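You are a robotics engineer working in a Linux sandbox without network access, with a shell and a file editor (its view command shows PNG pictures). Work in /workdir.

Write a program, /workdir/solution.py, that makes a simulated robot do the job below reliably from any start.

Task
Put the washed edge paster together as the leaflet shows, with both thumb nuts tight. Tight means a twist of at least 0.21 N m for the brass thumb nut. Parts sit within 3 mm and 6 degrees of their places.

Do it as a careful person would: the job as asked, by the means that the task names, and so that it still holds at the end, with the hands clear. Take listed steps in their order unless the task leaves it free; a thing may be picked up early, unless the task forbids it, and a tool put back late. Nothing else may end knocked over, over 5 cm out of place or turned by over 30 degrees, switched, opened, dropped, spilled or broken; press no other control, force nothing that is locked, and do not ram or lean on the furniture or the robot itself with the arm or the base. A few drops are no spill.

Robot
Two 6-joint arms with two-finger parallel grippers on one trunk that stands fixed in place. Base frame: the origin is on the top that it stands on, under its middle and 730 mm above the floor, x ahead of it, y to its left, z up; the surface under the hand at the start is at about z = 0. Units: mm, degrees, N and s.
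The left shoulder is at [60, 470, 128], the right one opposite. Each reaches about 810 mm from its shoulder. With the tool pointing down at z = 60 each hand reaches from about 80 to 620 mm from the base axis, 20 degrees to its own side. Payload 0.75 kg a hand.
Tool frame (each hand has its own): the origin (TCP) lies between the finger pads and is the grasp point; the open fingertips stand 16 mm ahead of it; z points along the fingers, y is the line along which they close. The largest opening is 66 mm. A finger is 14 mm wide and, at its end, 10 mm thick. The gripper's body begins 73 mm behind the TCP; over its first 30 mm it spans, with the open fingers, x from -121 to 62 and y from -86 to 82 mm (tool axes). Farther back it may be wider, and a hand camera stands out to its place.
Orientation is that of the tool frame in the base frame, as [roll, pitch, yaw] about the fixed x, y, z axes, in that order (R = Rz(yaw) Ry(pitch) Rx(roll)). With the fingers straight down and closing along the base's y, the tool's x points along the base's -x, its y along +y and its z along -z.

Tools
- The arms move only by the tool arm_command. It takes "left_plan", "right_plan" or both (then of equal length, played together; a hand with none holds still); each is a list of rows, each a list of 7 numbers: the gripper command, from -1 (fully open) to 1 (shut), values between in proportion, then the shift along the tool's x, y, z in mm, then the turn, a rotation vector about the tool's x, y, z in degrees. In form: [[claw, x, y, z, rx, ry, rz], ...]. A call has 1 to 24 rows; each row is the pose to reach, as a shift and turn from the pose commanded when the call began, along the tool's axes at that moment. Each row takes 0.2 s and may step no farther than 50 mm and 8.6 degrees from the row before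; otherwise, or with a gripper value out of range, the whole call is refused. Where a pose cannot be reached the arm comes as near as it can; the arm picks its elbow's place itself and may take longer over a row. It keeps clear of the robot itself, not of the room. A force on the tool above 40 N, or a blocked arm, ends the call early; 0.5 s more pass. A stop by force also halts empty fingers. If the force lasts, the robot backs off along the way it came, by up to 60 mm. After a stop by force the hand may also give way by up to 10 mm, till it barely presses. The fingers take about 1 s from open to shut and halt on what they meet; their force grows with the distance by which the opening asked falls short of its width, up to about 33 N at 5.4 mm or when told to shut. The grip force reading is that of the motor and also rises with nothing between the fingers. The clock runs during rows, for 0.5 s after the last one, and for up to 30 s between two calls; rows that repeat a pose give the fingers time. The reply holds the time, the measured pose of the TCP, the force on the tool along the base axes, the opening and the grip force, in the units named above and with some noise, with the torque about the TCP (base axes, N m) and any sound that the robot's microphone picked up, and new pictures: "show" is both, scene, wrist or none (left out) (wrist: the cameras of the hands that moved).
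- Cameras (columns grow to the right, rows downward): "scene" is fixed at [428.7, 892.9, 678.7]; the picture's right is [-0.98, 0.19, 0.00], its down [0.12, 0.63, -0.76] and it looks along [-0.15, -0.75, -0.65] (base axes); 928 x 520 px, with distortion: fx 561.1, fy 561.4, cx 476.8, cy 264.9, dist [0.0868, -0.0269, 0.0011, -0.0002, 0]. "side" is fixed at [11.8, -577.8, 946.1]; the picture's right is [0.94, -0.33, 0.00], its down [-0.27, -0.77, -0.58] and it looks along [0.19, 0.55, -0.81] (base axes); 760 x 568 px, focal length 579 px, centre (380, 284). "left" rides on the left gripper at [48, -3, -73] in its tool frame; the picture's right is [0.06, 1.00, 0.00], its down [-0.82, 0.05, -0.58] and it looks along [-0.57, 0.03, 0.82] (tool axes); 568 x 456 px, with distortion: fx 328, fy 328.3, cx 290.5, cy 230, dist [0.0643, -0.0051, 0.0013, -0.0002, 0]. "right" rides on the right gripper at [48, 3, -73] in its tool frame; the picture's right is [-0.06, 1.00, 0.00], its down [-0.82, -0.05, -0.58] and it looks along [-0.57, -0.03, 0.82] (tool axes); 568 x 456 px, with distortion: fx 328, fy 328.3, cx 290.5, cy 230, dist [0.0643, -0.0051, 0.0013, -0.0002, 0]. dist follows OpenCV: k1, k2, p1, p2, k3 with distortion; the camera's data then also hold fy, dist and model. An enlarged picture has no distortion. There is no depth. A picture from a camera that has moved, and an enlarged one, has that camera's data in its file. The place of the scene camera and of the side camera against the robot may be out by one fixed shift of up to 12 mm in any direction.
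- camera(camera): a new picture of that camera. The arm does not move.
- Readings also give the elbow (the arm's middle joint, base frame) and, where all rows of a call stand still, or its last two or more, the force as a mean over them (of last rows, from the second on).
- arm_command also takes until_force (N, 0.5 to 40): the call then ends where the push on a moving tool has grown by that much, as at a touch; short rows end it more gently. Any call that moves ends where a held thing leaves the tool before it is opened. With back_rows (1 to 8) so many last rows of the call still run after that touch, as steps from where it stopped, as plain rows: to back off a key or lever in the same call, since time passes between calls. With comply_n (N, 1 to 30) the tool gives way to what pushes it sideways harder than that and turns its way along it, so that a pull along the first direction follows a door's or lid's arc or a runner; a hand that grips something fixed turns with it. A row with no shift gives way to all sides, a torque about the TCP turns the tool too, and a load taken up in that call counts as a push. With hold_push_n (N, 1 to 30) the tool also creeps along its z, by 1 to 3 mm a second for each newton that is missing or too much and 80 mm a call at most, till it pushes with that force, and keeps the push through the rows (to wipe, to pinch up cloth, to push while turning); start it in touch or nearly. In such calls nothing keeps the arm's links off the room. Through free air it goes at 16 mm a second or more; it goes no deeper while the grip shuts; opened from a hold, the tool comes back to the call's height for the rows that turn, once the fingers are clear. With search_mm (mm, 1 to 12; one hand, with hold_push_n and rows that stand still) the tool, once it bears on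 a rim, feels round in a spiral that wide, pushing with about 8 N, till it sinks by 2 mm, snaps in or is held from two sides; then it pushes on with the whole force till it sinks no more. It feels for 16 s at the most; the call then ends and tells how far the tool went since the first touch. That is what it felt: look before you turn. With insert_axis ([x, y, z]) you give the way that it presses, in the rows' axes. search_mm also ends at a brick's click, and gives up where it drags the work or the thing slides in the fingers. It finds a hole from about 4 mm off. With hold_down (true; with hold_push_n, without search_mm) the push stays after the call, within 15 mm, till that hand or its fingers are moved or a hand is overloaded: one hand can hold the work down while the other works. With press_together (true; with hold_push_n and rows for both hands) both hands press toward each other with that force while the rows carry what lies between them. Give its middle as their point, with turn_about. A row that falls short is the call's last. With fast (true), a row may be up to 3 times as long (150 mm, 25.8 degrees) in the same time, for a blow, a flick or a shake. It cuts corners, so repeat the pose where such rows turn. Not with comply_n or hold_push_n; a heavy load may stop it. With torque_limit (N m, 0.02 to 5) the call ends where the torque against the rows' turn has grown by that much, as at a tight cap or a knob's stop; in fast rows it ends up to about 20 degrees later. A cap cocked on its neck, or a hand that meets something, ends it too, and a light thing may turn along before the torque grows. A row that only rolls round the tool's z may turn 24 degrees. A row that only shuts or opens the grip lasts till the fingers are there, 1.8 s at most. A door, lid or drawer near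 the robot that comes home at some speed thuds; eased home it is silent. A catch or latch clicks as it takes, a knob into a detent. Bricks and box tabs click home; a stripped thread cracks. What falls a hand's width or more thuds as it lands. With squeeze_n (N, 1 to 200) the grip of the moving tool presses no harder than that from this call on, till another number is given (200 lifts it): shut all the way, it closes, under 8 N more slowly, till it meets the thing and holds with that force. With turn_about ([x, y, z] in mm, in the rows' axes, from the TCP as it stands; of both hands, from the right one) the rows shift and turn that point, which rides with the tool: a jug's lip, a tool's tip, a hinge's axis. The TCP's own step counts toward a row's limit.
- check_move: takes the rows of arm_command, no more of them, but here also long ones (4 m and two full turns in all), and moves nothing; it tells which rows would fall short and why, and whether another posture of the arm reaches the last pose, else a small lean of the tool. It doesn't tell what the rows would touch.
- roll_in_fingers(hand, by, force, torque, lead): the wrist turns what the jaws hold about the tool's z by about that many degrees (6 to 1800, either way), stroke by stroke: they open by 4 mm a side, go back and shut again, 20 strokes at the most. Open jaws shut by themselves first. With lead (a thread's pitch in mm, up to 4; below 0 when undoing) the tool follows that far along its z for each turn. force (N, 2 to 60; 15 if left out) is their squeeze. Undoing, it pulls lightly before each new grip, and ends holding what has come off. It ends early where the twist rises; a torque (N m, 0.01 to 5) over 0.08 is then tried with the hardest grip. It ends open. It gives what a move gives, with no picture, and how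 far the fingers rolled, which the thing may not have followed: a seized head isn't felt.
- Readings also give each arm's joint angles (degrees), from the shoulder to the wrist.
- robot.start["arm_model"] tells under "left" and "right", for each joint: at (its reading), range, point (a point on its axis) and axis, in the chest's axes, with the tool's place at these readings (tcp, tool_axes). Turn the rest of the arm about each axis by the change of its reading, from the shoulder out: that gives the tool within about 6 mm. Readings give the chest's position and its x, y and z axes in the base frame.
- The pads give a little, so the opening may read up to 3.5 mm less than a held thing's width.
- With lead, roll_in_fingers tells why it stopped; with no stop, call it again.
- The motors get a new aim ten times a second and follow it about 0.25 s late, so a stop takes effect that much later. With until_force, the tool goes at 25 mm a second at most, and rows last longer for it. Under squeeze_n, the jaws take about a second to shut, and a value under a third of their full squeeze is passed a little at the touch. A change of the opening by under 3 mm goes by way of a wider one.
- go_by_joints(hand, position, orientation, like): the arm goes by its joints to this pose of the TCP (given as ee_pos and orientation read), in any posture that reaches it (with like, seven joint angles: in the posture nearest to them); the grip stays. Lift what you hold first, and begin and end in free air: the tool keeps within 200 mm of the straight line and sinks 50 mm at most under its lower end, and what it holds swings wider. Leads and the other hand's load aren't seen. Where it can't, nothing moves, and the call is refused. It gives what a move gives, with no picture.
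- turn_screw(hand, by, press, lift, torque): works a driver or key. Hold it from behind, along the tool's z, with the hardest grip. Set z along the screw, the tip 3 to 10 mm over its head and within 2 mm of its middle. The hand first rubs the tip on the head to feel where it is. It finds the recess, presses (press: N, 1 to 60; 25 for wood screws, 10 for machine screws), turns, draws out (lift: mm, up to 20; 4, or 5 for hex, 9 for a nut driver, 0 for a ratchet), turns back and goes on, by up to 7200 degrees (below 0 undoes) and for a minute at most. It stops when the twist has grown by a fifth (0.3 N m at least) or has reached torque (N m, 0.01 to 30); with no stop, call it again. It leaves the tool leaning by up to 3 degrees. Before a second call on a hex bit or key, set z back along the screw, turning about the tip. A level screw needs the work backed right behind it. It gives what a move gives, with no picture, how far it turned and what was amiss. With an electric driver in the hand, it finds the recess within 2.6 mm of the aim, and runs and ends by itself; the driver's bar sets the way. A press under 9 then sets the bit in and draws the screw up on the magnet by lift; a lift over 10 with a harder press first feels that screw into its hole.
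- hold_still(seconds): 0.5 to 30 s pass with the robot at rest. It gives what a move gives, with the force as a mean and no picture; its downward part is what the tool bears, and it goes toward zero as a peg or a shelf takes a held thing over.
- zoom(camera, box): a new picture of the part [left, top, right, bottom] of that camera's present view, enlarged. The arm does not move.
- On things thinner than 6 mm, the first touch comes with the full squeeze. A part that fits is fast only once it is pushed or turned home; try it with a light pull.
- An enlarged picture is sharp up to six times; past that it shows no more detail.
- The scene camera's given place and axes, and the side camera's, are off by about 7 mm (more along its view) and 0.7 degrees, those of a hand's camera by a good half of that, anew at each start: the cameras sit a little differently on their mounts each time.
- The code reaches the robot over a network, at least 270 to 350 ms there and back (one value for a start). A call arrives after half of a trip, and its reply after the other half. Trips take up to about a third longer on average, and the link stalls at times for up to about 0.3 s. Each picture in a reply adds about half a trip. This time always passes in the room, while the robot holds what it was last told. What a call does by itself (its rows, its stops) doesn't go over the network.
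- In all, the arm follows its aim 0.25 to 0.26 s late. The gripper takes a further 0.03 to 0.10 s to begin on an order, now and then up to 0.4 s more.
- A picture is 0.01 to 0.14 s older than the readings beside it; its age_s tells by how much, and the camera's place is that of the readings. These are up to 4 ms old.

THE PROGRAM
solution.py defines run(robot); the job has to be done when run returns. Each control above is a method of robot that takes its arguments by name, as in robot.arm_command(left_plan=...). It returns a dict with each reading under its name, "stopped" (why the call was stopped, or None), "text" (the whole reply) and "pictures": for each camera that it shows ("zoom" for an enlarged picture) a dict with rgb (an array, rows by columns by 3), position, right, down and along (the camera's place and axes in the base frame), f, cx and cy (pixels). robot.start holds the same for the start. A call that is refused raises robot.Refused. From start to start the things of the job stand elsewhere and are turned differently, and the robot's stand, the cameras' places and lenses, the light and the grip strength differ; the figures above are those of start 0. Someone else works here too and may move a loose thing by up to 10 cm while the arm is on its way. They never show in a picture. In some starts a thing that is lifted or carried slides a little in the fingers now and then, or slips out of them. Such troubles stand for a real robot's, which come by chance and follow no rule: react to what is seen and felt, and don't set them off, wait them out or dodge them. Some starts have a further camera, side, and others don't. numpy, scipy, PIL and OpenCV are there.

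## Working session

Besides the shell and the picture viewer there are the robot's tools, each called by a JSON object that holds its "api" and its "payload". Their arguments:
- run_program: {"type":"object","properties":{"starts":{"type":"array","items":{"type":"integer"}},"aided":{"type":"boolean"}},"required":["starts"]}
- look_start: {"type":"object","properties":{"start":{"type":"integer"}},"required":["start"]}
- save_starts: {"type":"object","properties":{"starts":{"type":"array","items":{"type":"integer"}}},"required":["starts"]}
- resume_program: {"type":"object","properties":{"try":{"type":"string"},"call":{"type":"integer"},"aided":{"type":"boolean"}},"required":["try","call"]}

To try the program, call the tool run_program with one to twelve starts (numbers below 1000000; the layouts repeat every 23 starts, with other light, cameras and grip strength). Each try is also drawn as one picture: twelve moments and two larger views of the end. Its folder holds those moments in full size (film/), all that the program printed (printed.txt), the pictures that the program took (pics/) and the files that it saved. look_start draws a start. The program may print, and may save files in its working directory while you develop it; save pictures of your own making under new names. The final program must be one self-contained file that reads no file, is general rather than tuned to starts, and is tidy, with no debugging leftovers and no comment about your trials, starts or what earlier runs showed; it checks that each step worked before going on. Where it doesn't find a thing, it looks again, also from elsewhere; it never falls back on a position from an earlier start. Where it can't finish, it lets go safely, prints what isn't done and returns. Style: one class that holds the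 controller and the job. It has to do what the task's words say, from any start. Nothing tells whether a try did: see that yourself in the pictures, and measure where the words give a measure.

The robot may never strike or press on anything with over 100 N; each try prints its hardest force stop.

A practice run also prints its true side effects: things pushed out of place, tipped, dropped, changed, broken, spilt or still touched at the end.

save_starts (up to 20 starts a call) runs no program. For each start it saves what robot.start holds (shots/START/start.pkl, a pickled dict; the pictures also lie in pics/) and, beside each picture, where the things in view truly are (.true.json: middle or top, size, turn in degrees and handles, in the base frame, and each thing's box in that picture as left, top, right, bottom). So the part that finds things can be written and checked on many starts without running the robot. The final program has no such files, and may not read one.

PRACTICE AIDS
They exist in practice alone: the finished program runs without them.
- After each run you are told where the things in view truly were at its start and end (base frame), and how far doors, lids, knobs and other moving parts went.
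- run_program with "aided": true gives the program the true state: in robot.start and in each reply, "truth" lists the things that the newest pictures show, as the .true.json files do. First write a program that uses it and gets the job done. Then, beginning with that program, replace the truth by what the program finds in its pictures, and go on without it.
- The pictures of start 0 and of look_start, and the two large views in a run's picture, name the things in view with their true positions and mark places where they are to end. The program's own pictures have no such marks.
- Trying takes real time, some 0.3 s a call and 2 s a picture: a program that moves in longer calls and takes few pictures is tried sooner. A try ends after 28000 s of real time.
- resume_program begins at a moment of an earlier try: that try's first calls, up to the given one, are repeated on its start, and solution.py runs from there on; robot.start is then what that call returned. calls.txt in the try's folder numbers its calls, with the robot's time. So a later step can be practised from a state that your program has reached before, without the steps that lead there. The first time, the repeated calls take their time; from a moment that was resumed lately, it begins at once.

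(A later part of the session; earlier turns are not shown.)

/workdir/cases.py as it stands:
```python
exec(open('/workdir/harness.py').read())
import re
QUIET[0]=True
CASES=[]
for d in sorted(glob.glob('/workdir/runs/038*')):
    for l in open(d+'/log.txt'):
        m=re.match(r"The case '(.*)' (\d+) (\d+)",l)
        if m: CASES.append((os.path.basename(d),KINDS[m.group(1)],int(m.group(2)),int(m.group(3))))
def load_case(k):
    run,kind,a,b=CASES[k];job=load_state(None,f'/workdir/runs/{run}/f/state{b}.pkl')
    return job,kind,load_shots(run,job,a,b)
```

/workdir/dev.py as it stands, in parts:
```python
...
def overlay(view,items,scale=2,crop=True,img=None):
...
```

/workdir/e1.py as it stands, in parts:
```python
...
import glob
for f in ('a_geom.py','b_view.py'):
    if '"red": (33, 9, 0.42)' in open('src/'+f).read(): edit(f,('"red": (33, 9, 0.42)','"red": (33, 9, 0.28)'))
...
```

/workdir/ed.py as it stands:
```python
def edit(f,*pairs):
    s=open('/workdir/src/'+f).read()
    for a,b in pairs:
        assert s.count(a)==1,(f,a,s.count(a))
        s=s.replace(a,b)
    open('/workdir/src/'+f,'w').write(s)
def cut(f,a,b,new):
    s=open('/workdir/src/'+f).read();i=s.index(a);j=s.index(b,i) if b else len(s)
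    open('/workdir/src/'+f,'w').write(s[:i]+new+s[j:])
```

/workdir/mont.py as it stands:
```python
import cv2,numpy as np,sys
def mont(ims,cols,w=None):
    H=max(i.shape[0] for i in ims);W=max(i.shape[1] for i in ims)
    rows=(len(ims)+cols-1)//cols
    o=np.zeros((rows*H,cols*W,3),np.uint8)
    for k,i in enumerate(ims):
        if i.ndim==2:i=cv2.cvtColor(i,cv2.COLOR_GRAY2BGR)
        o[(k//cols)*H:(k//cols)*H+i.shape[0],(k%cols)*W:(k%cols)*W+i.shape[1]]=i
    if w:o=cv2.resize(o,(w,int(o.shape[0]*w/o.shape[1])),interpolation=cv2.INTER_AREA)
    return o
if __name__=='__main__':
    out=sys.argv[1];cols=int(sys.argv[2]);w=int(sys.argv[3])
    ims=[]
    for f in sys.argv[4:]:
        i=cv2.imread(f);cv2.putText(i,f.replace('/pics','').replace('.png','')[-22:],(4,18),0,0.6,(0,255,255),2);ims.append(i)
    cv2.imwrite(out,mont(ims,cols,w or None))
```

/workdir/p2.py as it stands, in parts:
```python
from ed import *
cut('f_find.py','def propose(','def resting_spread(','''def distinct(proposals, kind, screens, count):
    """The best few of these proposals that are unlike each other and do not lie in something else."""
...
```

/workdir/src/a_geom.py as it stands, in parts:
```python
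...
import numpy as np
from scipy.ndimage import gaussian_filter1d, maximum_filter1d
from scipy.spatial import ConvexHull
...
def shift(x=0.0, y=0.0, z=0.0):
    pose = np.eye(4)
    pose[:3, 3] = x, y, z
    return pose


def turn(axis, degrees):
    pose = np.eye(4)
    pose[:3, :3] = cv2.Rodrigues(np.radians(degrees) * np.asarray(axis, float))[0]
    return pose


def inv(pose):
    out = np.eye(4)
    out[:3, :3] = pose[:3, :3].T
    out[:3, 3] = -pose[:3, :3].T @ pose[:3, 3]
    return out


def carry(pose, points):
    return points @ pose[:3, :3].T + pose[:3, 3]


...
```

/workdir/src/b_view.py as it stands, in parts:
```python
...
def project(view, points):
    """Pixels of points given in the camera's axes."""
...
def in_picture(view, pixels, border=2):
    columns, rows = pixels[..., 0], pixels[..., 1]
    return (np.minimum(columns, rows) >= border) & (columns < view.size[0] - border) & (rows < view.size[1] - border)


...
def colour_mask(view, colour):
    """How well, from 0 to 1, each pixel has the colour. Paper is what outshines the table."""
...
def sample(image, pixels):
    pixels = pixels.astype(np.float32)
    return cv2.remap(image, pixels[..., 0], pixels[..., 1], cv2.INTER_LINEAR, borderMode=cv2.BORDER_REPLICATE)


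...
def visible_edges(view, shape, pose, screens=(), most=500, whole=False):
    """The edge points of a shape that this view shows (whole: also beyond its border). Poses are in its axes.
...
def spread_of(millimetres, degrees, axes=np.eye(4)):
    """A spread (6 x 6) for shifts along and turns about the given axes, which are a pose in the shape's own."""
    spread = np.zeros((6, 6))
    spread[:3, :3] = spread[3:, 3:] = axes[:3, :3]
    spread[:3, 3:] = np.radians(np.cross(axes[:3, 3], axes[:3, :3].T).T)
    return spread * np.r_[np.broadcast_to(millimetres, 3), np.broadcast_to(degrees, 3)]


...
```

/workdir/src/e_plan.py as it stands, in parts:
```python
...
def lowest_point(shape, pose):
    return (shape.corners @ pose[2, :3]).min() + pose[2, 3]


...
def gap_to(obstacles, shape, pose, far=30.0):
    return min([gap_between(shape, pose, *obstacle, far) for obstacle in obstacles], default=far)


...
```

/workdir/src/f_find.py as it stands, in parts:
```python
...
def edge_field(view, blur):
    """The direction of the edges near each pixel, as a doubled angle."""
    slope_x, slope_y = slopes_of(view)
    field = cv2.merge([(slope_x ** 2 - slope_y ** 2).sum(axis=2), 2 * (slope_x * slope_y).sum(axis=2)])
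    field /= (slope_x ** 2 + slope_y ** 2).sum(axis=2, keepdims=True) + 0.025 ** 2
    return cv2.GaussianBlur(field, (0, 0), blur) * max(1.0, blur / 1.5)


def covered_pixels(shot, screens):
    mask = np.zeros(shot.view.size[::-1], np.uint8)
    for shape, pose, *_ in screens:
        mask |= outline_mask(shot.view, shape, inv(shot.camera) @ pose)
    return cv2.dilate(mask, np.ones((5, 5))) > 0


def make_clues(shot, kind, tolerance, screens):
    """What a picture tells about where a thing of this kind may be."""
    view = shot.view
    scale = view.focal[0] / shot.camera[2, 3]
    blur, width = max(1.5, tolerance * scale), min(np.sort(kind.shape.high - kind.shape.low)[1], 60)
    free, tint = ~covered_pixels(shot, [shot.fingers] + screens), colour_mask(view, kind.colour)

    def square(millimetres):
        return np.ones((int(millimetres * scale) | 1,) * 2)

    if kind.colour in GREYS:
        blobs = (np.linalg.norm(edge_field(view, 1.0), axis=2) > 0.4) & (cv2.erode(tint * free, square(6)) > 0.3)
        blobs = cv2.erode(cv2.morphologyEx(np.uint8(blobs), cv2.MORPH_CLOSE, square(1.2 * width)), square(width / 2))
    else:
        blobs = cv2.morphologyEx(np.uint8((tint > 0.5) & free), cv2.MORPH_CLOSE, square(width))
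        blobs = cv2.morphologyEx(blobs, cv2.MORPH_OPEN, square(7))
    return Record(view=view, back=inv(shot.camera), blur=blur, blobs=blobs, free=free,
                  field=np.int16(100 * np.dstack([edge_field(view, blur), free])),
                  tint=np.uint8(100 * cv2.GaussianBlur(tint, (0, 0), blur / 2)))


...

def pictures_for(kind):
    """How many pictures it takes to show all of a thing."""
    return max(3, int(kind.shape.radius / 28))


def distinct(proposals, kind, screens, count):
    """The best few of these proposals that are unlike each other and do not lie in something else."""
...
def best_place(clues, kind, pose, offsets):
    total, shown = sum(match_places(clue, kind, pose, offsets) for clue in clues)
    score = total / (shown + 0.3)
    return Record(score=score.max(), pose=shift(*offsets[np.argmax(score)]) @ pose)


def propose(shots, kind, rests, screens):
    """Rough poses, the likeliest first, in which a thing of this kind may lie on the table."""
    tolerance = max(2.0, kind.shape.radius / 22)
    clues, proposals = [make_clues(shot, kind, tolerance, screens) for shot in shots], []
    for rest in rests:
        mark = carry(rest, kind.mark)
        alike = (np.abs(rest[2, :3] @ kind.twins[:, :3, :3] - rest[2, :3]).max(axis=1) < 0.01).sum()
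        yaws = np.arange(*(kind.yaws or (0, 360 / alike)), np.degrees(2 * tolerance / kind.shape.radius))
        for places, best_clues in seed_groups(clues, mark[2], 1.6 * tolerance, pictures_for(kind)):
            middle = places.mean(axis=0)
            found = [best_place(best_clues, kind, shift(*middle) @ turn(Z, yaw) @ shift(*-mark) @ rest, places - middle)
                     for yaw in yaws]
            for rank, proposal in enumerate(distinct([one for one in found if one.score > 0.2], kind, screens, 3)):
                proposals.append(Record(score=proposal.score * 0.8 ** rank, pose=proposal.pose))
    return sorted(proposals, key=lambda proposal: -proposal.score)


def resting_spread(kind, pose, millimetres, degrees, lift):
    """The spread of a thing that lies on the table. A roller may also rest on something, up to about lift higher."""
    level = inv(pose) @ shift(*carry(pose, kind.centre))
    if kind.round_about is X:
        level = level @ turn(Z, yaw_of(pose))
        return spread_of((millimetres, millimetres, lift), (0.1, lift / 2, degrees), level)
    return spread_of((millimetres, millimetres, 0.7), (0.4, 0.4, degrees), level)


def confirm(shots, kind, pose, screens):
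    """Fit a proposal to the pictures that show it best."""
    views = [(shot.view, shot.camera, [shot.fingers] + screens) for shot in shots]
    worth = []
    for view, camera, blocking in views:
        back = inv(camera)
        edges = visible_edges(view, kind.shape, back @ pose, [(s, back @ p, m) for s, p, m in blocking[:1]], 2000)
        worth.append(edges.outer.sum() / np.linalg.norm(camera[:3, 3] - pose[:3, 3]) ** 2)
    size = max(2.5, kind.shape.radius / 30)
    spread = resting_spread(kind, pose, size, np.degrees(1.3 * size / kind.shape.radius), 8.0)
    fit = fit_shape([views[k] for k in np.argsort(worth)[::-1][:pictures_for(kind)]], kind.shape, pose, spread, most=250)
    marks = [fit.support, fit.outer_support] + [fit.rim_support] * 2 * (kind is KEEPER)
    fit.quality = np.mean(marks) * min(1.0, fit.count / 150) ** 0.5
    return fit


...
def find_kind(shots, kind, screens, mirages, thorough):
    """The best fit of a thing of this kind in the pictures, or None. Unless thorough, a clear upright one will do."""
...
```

View /workdir/v/a.jpg

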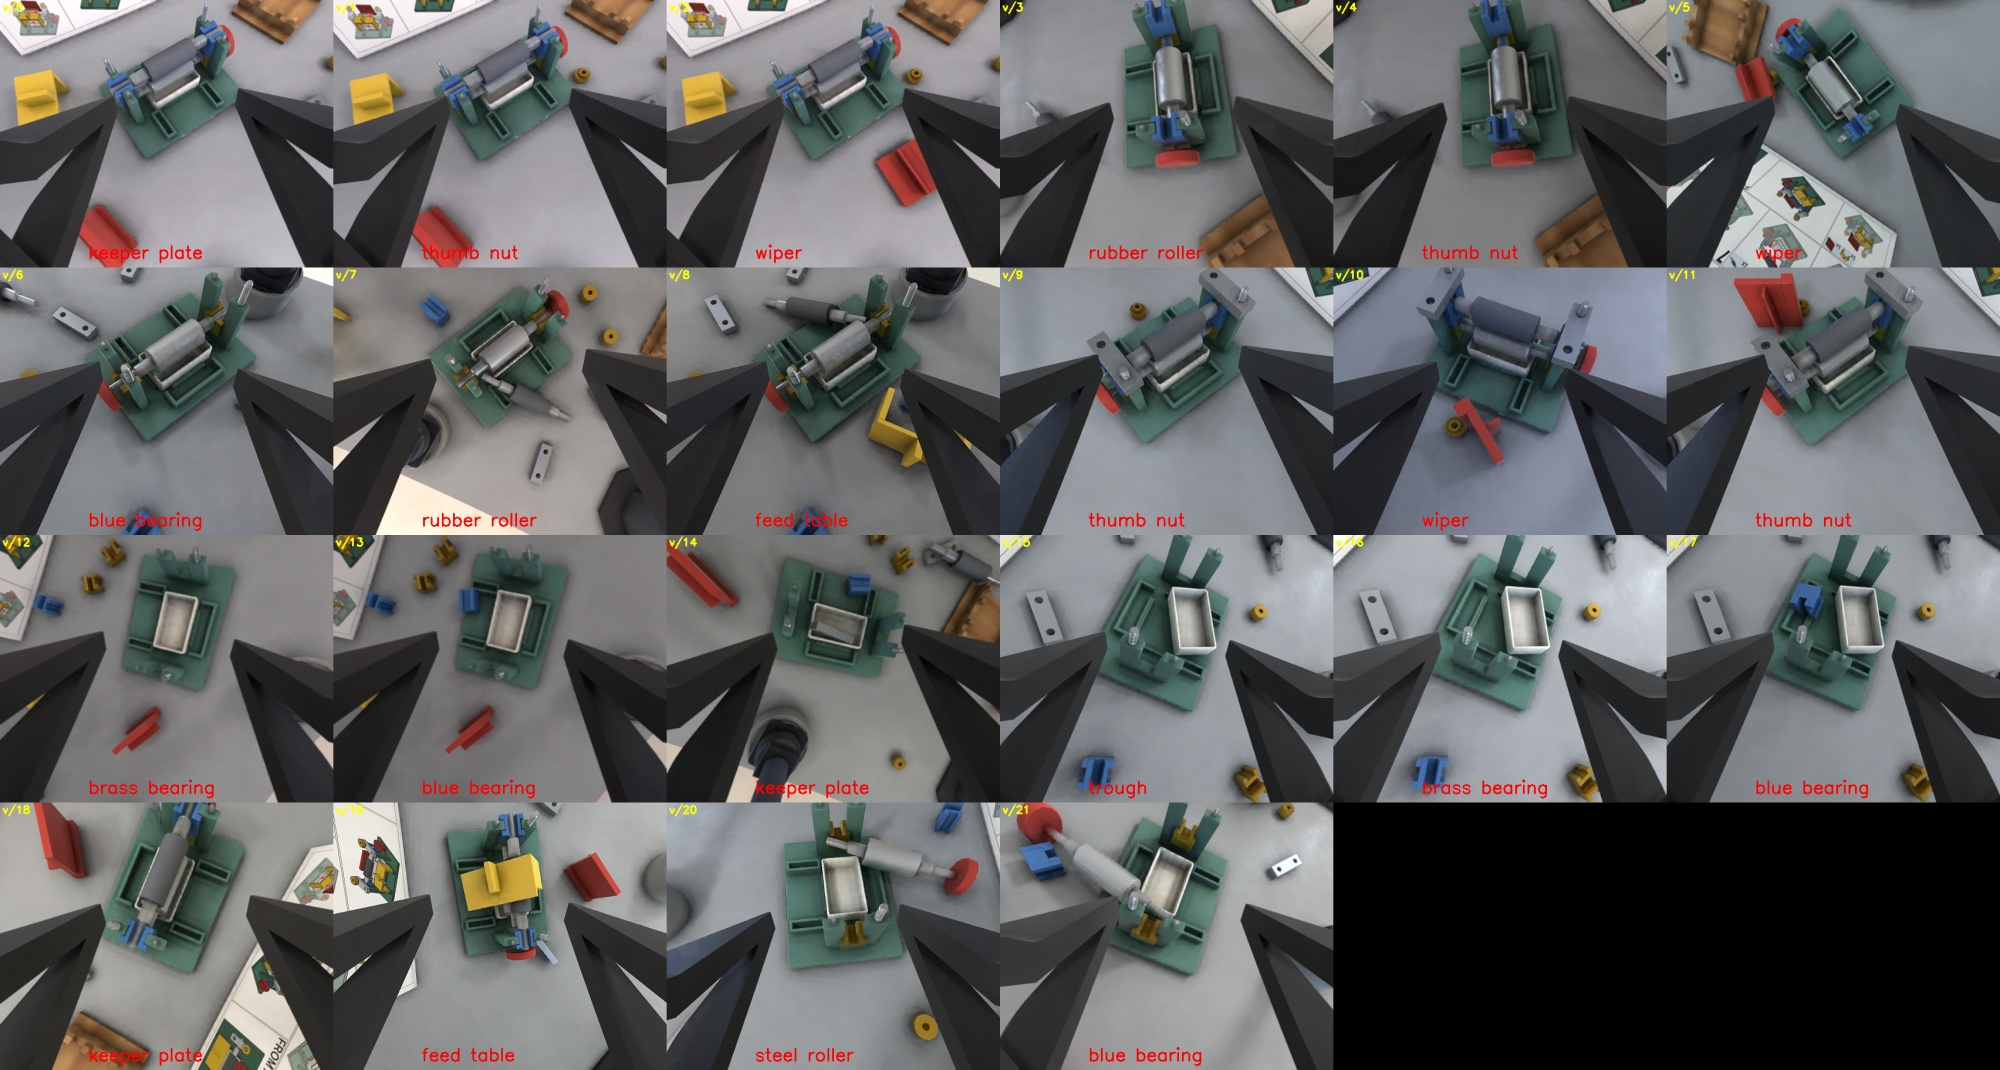

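```bash
cd /workdir; cat > p3.py <<'EOF'
from ed import *
edit('a_geom.py',('from scipy.ndimage import gaussian_filter1d, maximum_filter1d','from scipy.ndimage import gaussian_filter1d, label, maximum_filter1d'))
cut('f_find.py','def make_clues(','def pictures_for(','''def like_coloured(screens, kind):
    """Of known things, only those pieces that might be taken for a thing of this kind."""
    colours = (GREYS if kind.colour in GREYS else (kind.colour,)) + ("paper", None)
    return [(Record(solids=[part for part in shape.solids if part.colour in colours]), pose) for shape, pose, _ in screens]


def make_clues(shot, kind, tolerance, screens, askew=False):
    """What a picture tells about where a thing of this kind may be. If askew, that may be in front of the screens."""
    view = shot.view
    scale = view.focal[0] / shot.camera[2, 3]
    blur, width = max(1.5, tolerance * scale), min(np.sort(kind.shape.high - kind.shape.low)[1], 60)
    shown = free = ~covered_pixels(shot, [shot.fingers] + screens)
    tint, back = colour_mask(view, kind.colour), inv(shot.camera)
    if askew:
        shown = ~covered_pixels(shot, [shot.fingers])
        over, free = ~free, shown & ~covered_pixels(shot, like_coloured(screens, kind))
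        tint = tint * (1 - colour_mask(view, "green"))

    def square(millimetres):
        return np.ones((int(millimetres * scale) | 1,) * 2)

    if kind.colour in GREYS:
        blobs = (np.linalg.norm(edge_field(view, 1.0), axis=2) > 0.4) & (cv2.erode(tint * free, square(6)) > 0.3)
        if askew:
            blobs |= cv2.morphologyEx(np.uint8(tint * free * over > 0.5), cv2.MORPH_OPEN, square(7)) > 0
        blobs = cv2.erode(cv2.morphologyEx(np.uint8(blobs), cv2.MORPH_CLOSE, square(1.2 * width)), square(width / 2))
    else:
        blobs = cv2.morphologyEx(np.uint8((tint > 0.5) & free), cv2.MORPH_CLOSE, square(width))
        blobs = cv2.morphologyEx(blobs, cv2.MORPH_OPEN, square(7))
    return Record(view=view, back=back, blur=blur, blobs=blobs, free=free,
                  screens=[(shape, back @ pose, margin) for shape, pose, margin in screens if askew],
                  field=np.int16(100 * np.dstack([edge_field(view, blur), shown])),
                  tint=np.uint8(100 * cv2.GaussianBlur(tint, (0, 0), blur / 2)))


def blob_votes(clue, places):
    """How well the picture shows each place, and the same where it shows a blob there."""
    seen = carry(clue.back, places)
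    pixels, distance = project(clue.view, seen).round().astype(int), np.linalg.norm(seen, axis=-1)
    inside = in_picture(clue.view, pixels) & (distance < 650)
    (columns, rows), votes = pixels[inside].T, np.zeros((2,) + inside.shape)
    votes[0, inside] = clue.free[rows, columns] * (400 / distance[inside]) ** 2
    votes[1, inside] = votes[0, inside] * clue.blobs[rows, columns]
    return votes


def seed_groups(clues, heights, spacing, most):
    """Groups of places at these heights where most pictures show a blob, each with the pictures that show it best."""
    grid = np.stack(np.meshgrid(np.arange(-40, 680, spacing), np.arange(-650, 650, spacing), [0.0]), -1)[:, :, 0]
    layers = []
    for height in heights:
        sights, votes, voters = sum(np.r_[both, both[1:] > 0] for both in (blob_votes(clue, grid + height * Z) for clue in clues))
        layers.append((votes > 0.5 * sights + 0.1) & (voters >= min(len(heights), 2)))
    groups, count = label(layers, np.ones((3, 3, 3)))
    for number in range(1, count + 1):
        layer, row, column = np.nonzero(groups == number)
        places = grid[row, column] + np.outer(np.take(heights, layer), Z)
        worth = np.array([blob_votes(clue, places)[1].sum() for clue in clues])
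        if len(places) > 3:
            yield places, [clues[k] for k in np.argsort(-worth)[:most] if worth[k] > 0]


def match_places(clue, kind, pose, offsets):
    """How well the picture shows the kind in this pose, shifted by each offset, and how much of it is in view."""
    edges = visible_edges(clue.view, kind.shape, clue.back @ pose, most=60, whole=True)
    if len(edges.index) < 10:
        return np.zeros((2, len(offsets)))
    seen = np.float32(carry(clue.back @ pose, edges.point)) + np.float32(offsets @ clue.back[:3, :3].T)[:, None]
    pixels = project(clue.view, seen)
    field = sample(clue.field, pixels) / np.float32(100)
    x, y = edges.normal.T
    own = edges.colour == kind.colour
    inner, beyond = (sample(clue.tint, pixels + k * clue.blur * edges.normal) / np.float32(100) for k in (-1.3, 1.3))
    score = np.minimum(field[..., 0] * (x * x - y * y) + field[..., 1] * 2 * x * y, 1.0) * (1 - 0.7 * own * (1 - inner))
    if kind.colour not in GREYS:
        score = np.where(own & edges.outer, (score + inner) / 2 - beyond, score)
    shown = in_picture(clue.view, pixels) * field[..., 2]
    return np.array([(score * shown).mean(axis=1), shown.mean(axis=1)])


''')
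edit('f_find.py',
('seed_groups(clues, mark[2], 1.6','seed_groups(clues, [mark[2]], 1.6'),
('''def resting_spread(''','''def propose_askew(shots, kind, screens):
    """Rough poses, the likeliest first, in which a thing of this kind may lie on other things or lean against them."""
    rng, tolerance, proposals = np.random.default_rng(0), max(2.5, kind.shape.radius / 16), []
    clues = [make_clues(shot, kind, tolerance, screens, True) for shot in shots]
    groups = sorted(seed_groups(clues, np.arange(8, 130, 5.0), 5.0, 4), key=lambda group: -len(group[0]))
    print("  groups", [(len(places), places.mean(axis=0).round()) for places, _ in groups[:6]])
    for places, best_clues in groups[:4]:
        offsets, found = rng.permutation(places)[:200], []
        for rotation in Rotation.random(900, random_state=0).as_rotvec(degrees=True):
            found.append(best_place(best_clues, kind, shift(*offsets[0]) @ turn(rotation, 1.0) @ shift(*-kind.mark), offsets - offsets[0]))
        for degrees in (9, 5):
            seeds, found = distinct(found, kind, screens, 8), []
            for seed, step in itertools.product(seeds, np.r_[[0], np.ones(24)]):
                pose = seed.pose @ shift(*kind.mark) @ turn(rng.normal(size=3), step * degrees) @ shift(*-kind.mark)
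                found.append(best_place(best_clues, kind, pose, np.r_[[[0, 0, 0]], rng.normal(size=(60, 3)) * degrees / 2]))
        proposals += distinct(found, kind, screens, 3)
    return sorted(proposals, key=lambda proposal: -proposal.score)


def resting_spread('''),
('def confirm(shots, kind, pose, screens):','def confirm(shots, kind, pose, screens, askew=False):'),
('''    spread = resting_spread(kind, pose, size, np.degrees(1.3 * size / kind.shape.radius), 8.0)
''','''    degrees = np.degrees(1.3 * size / kind.shape.radius)
    spread = spread_of(size, 1.5 * degrees, shift(*kind.centre)) if askew else resting_spread(kind, pose, size, degrees, 8.0)
'''))
EOF
python3 p3.py; cat > t48.py <<'EOF'
exec(open('/workdir/cases.py').read())
for k in map(int,sys.argv[1:]):
    job,kind,shots=load_case(k);t0=time.time();scr=job.screens()
    print('CASE',k,kind.name)
    flat=find_kind(shots,kind,scr,[],True);t1=time.time()
    ps=propose_askew(shots,kind,scr)[:5];t2=time.time()
    fits=[confirm(shots,kind,p.pose,scr,True) for p in ps]
    for p,f in zip(ps,fits): print(f'   {p.score:.2f} q {f.quality:.2f} n {f.count} at',carry(f.pose,kind.shape.middle).round(),'gap',round(gap_to([s[:2] for s in scr],kind.shape,f.pose),1),'low',round(lowest_point(kind.shape,f.pose),1))
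    print(f'   t {t1-t0:.0f} {t2-t1:.0f} {time.time()-t2:.0f}',flush=True)
    if fits:
        b=max(fits,key=lambda f:f.quality)
        s=max(shots,key=lambda s:len(visible_edges(s.view,kind.shape,inv(s.camera)@b.pose,[(a,inv(s.camera)@p,m) for a,p,m in [s.fingers]+scr],5000).index))
        im=overlay(s.view,[(kind.shape,inv(s.camera)@b.pose,[])],3);q=400/max(im.shape[:2]);cv2.imwrite(f'v/{k}.png',cv2.resize(im,None,fx=q,fy=q,interpolation=cv2.INTER_AREA))
EOF
export OMP_NUM_THREADS=1 OPENBLAS_NUM_THREADS=1; (python3 t48.py 5 7 8 10 13 14 > o1.txt 2>&1 &); python3 t48.py 15 17 18 19 20 0 > o2.txt 2>&1; sleep 15; cat o1.txt o2.txt | sed 's/array//g' | cut -c1-200; python3 mont.py v/a.jpg 6 1900 v/{5,7,8,10,13,14,15,17,18,19,20,0}.png
```

```text
CASE 5 wiper
  wiper: 0.46@[ 436. -177.    0.] 0.33@[ 404. -142.   20.] 0.32@[ 410. -149.    1.]
  groups [(2581, ([ 402., -146.,   43.]))]
   0.64 q 0.91 n 674 at [ 417. -159.   28.] gap -0.5 low -1.6
   0.58 q 0.60 n 750 at [ 417. -159.   29.] gap 6.0 low 6.5
   0.54 q 0.24 n 714 at [ 406. -136.   43.] gap 8.4 low -8.7
   t 11 17 1
CASE 7 rubber roller
  rubber roller: 0.35@[ 141. -162.   25.]
  groups [(2227, ([ 141., -155.,   47.])), (394, ([ 324., -193.,   49.])), (244, ([ 202., -277.,   28.])), (216, ([ 358., -137.,   41.])), (141, ([181.,  36.,  27.])), (110, ([168., -79.,  98.]))]
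   0.55 q 0.84 n 750 at [ 139. -139.   27.] gap -0.6 low -0.0
   0.49 q 0.28 n 750 at [ 143. -165.   27.] gap 11.5 low -46.1
   0.46 q 0.26 n 750 at [ 142. -202.    2.] gap 15.1 low -55.3
   0.44 q 0.27 n 750 at [ 202. -279.   16.] gap -5.8 low -40.0
   0.40 q 0.33 n 748 at [ 203. -281.    6.] gap -5.5 low -78.7
   t 2 79 2
CASE 8 feed table
  feed table: 0.88@[199.  78.  15.] 0.38@[192.  77.  27.] 0.19@[269.  84.   0.]
  groups [(2451, ([240.,  75.,  45.]))]
   0.68 q 0.92 n 750 at [237.  82.  24.] gap 8.2 low -0.1
   0.63 q 0.61 n 750 at [237.  82.  25.] gap 8.6 low -11.5
   0.44 q 0.34 n 750 at [252.  83.  18.] gap 14.9 low -29.7
   t 9 14 1
CASE 10 wiper
  wiper: 0.72@[252. 112.  41.] 0.54@[191. 156.  40.] 0.52@[186. 147.  40.]
  groups [(1830, ([222., 131.,  55.]))]
   0.67 q 0.80 n 750 at [219. 130.  41.] gap 10.4 low 0.5
   0.59 q 0.61 n 750 at [219. 130.  41.] gap 10.3 low 0.6
   0.45 q 0.21 n 750 at [218. 127.  34.] gap -6.5 low -0.7
   t 7 12 1
CASE 13 blue bearing
  blue bearing:
  groups [(583, ([297.,  11.,  35.])), (210, ([324.,  11., 106.]))]
   0.66 q 0.80 n 750 at [298.  12.  31.] gap 0.2 low 14.2
   0.65 q 0.81 n 750 at [298.  12.  30.] gap 0.2 low 14.3
   0.59 q 0.40 n 750 at [313.  14.  77.] gap 30.0 low 57.2
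   0.56 q 0.29 n 750 at [316.  15.  90.] gap 30.0 low 70.2
   0.51 q 0.79 n 750 at [298.  11.  30.] gap -0.8 low 13.2
   t 1 19 1
CASE 14 keeper plate
  keeper plate: 0.36@[513. 164.  -0.] 0.22@[404. -61.  11.] 0.20@[510.  63.  -0.]
  groups [(89, ([-28., -54., 121.])), (51, ([  81., -144.,  117.])), (33, ([379.,  36.,  73.])), (31, ([407., -59.,  15.])), (27, ([383.,  -3.,  17.])), (16, ([370., -51.,  54.]))]
   0.62 q 0.57 n 331 at [-45. -47. 138.] gap 13.7 low 121.3
   0.59 q 0.52 n 339 at [-54. -46. 130.] gap 12.4 low 117.0
   0.58 q 0.68 n 283 at [-44. -35. 139.] gap 2.6 low 106.7
   0.50 q 0.29 n 750 at [358.   5. 101.] gap 30.0 low 78.1
   0.49 q 0.14 n 640 at [401.  28.  74.] gap 29.6 low 58.7
   t 4 15 1
CASE 15 trough
  trough: 0.07@[118.   8.  26.]
  groups [(12163, ([270.,  15.,  63.])), (4079, ([   4., -103.,   94.])), (948, ([126.,  18.,  30.])), (196, ([433.,  58.,  21.])), (113, ([402., 122.,  61.])), (83, ([ -8.,  91., 113.]))]
   0.82 q 0.97 n 750 at [271.  12.  39.] gap -0.2 low 25.4
   0.70 q 0.37 n 722 at [450. -68.  46.] gap 8.5 low 4.8
   0.62 q 0.39 n 750 at [265.  24.  49.] gap -6.9 low 6.6
   0.61 q 0.22 n 750 at [423.  87.  62.] gap 9.6 low 22.7
   0.57 q 0.57 n 333 at [-10. -71. 126.] gap 18.4 low 88.2
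   t 6 37 1
CASE 17 blue bearing
  blue bearing:
  groups [(816, ([347.,  24.,  37.])), (85, ([300.,  31.,  85.])), (84, ([381.,  50., 122.]))]
   0.64 q 0.79 n 750 at [347.  24.  33.] gap -0.2 low 13.9
   0.55 q 0.70 n 750 at [347.  24.  33.] gap -0.4 low 13.8
   0.45 q 0.69 n 750 at [347.  24.  32.] gap -0.5 low 13.7
   0.45 q 0.00 n 750 at [375.  49. 108.] gap 30.0 low 84.8
   0.44 q 0.20 n 750 at [371.  52. 117.] gap 30.0 low 96.5
   t 1 29 2
CASE 18 keeper plate
  keeper plate: 0.24@[283. 155.  11.] 0.23@[276. 143.  11.] 0.19@[266. 140.   0.]
  groups [(610, ([265., 125.,  56.])), (10, ([302.,  42., 122.]))]
   0.57 q 0.63 n 723 at [273. 142.  12.] gap -5.5 low -15.3
   0.55 q 0.68 n 618 at [271. 139.  20.] gap -1.1 low -6.8
   0.53 q 0.66 n 402 at [268. 152.   2.] gap -0.3 low -34.3
   0.42 q 0.07 n 750 at [304.  50. 117.] gap 14.2 low 81.2
   0.41 q 0.19 n 613 at [301.  49. 112.] gap 17.9 low 75.3
   t 5 16 1
CASE 19 feed table
  feed table: -0.01@[428.  53.  -0.] -0.04@[438.  40.  78.] -0.05@[425.  19.  78.]
  groups [(6342, ([373.,  23.,  65.])), (153, ([ 400., -220.,   15.])), (51, ([ 347., -200.,   19.])), (39, ([352., -39.,  15.])), (6, ([334., -35.,  47.])), (5, ([455.,   5.,   8.]))]
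   0.67 q 0.88 n 750 at [371.  31.  76.] gap -0.6 low 13.8
   0.36 q 0.23 n 750 at [382.  29.  52.] gap -7.0 low -4.1
   0.32 q 0.34 n 750 at [398.  30.  16.] gap -6.9 low -45.7
   0.24 q 0.02 n 602 at [ 427. -237.   13.] gap -4.2 low -46.0
   0.23 q 0.07 n 625 at [ 394. -219.   39.] gap -4.0 low -17.1
   t 12 29 1
CASE 20 steel roller
  steel roller: 0.13@[381. 122.  25.] 0.12@[494. 165.  17.]
  groups [(1067, ([449.,  51.,  36.]))]
   0.71 q 0.22 n 750 at [520.  84. -38.] gap 12.1 low -107.5
   0.65 q 0.18 n 750 at [514.  72. -62.] gap 25.5 low -150.1
   0.62 q 0.19 n 750 at [521. 116. -44.] gap 16.7 low -109.1
   t 2 22 1
CASE 0 keeper plate
  keeper plate: 0.62@[ 221. -209.    1.] 0.43@[319.  17.  11.] 0.42@[365.  19.  11.]
  groups [(734, ([ 222., -207.,   32.])), (50, ([430.,  51.,  22.])), (36, ([ 228., -353.,   25.])), (20, ([ -25., -108.,   42.])), (18, ([ 420., -186.,   26.])), (14, ([334.,  79.,  15.]))]
   0.59 q 0.88 n 386 at [ -40. -122.   31.] gap 30.0 low 6.2
   0.59 q 0.09 n 385 at [434.  34.  42.] gap 1.4 low 7.4
   0.59 q 0.27 n 410 at [446.  70.   9.] gap -0.3 low -22.8
   0.58 q 0.87 n 399 at [ -40. -113.   32.] gap 26.3 low 10.9
   0.58 q 0.44 n 750 at [ 219. -201.    1.] gap -2.2 low -19.1
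   t 4 20 1
```

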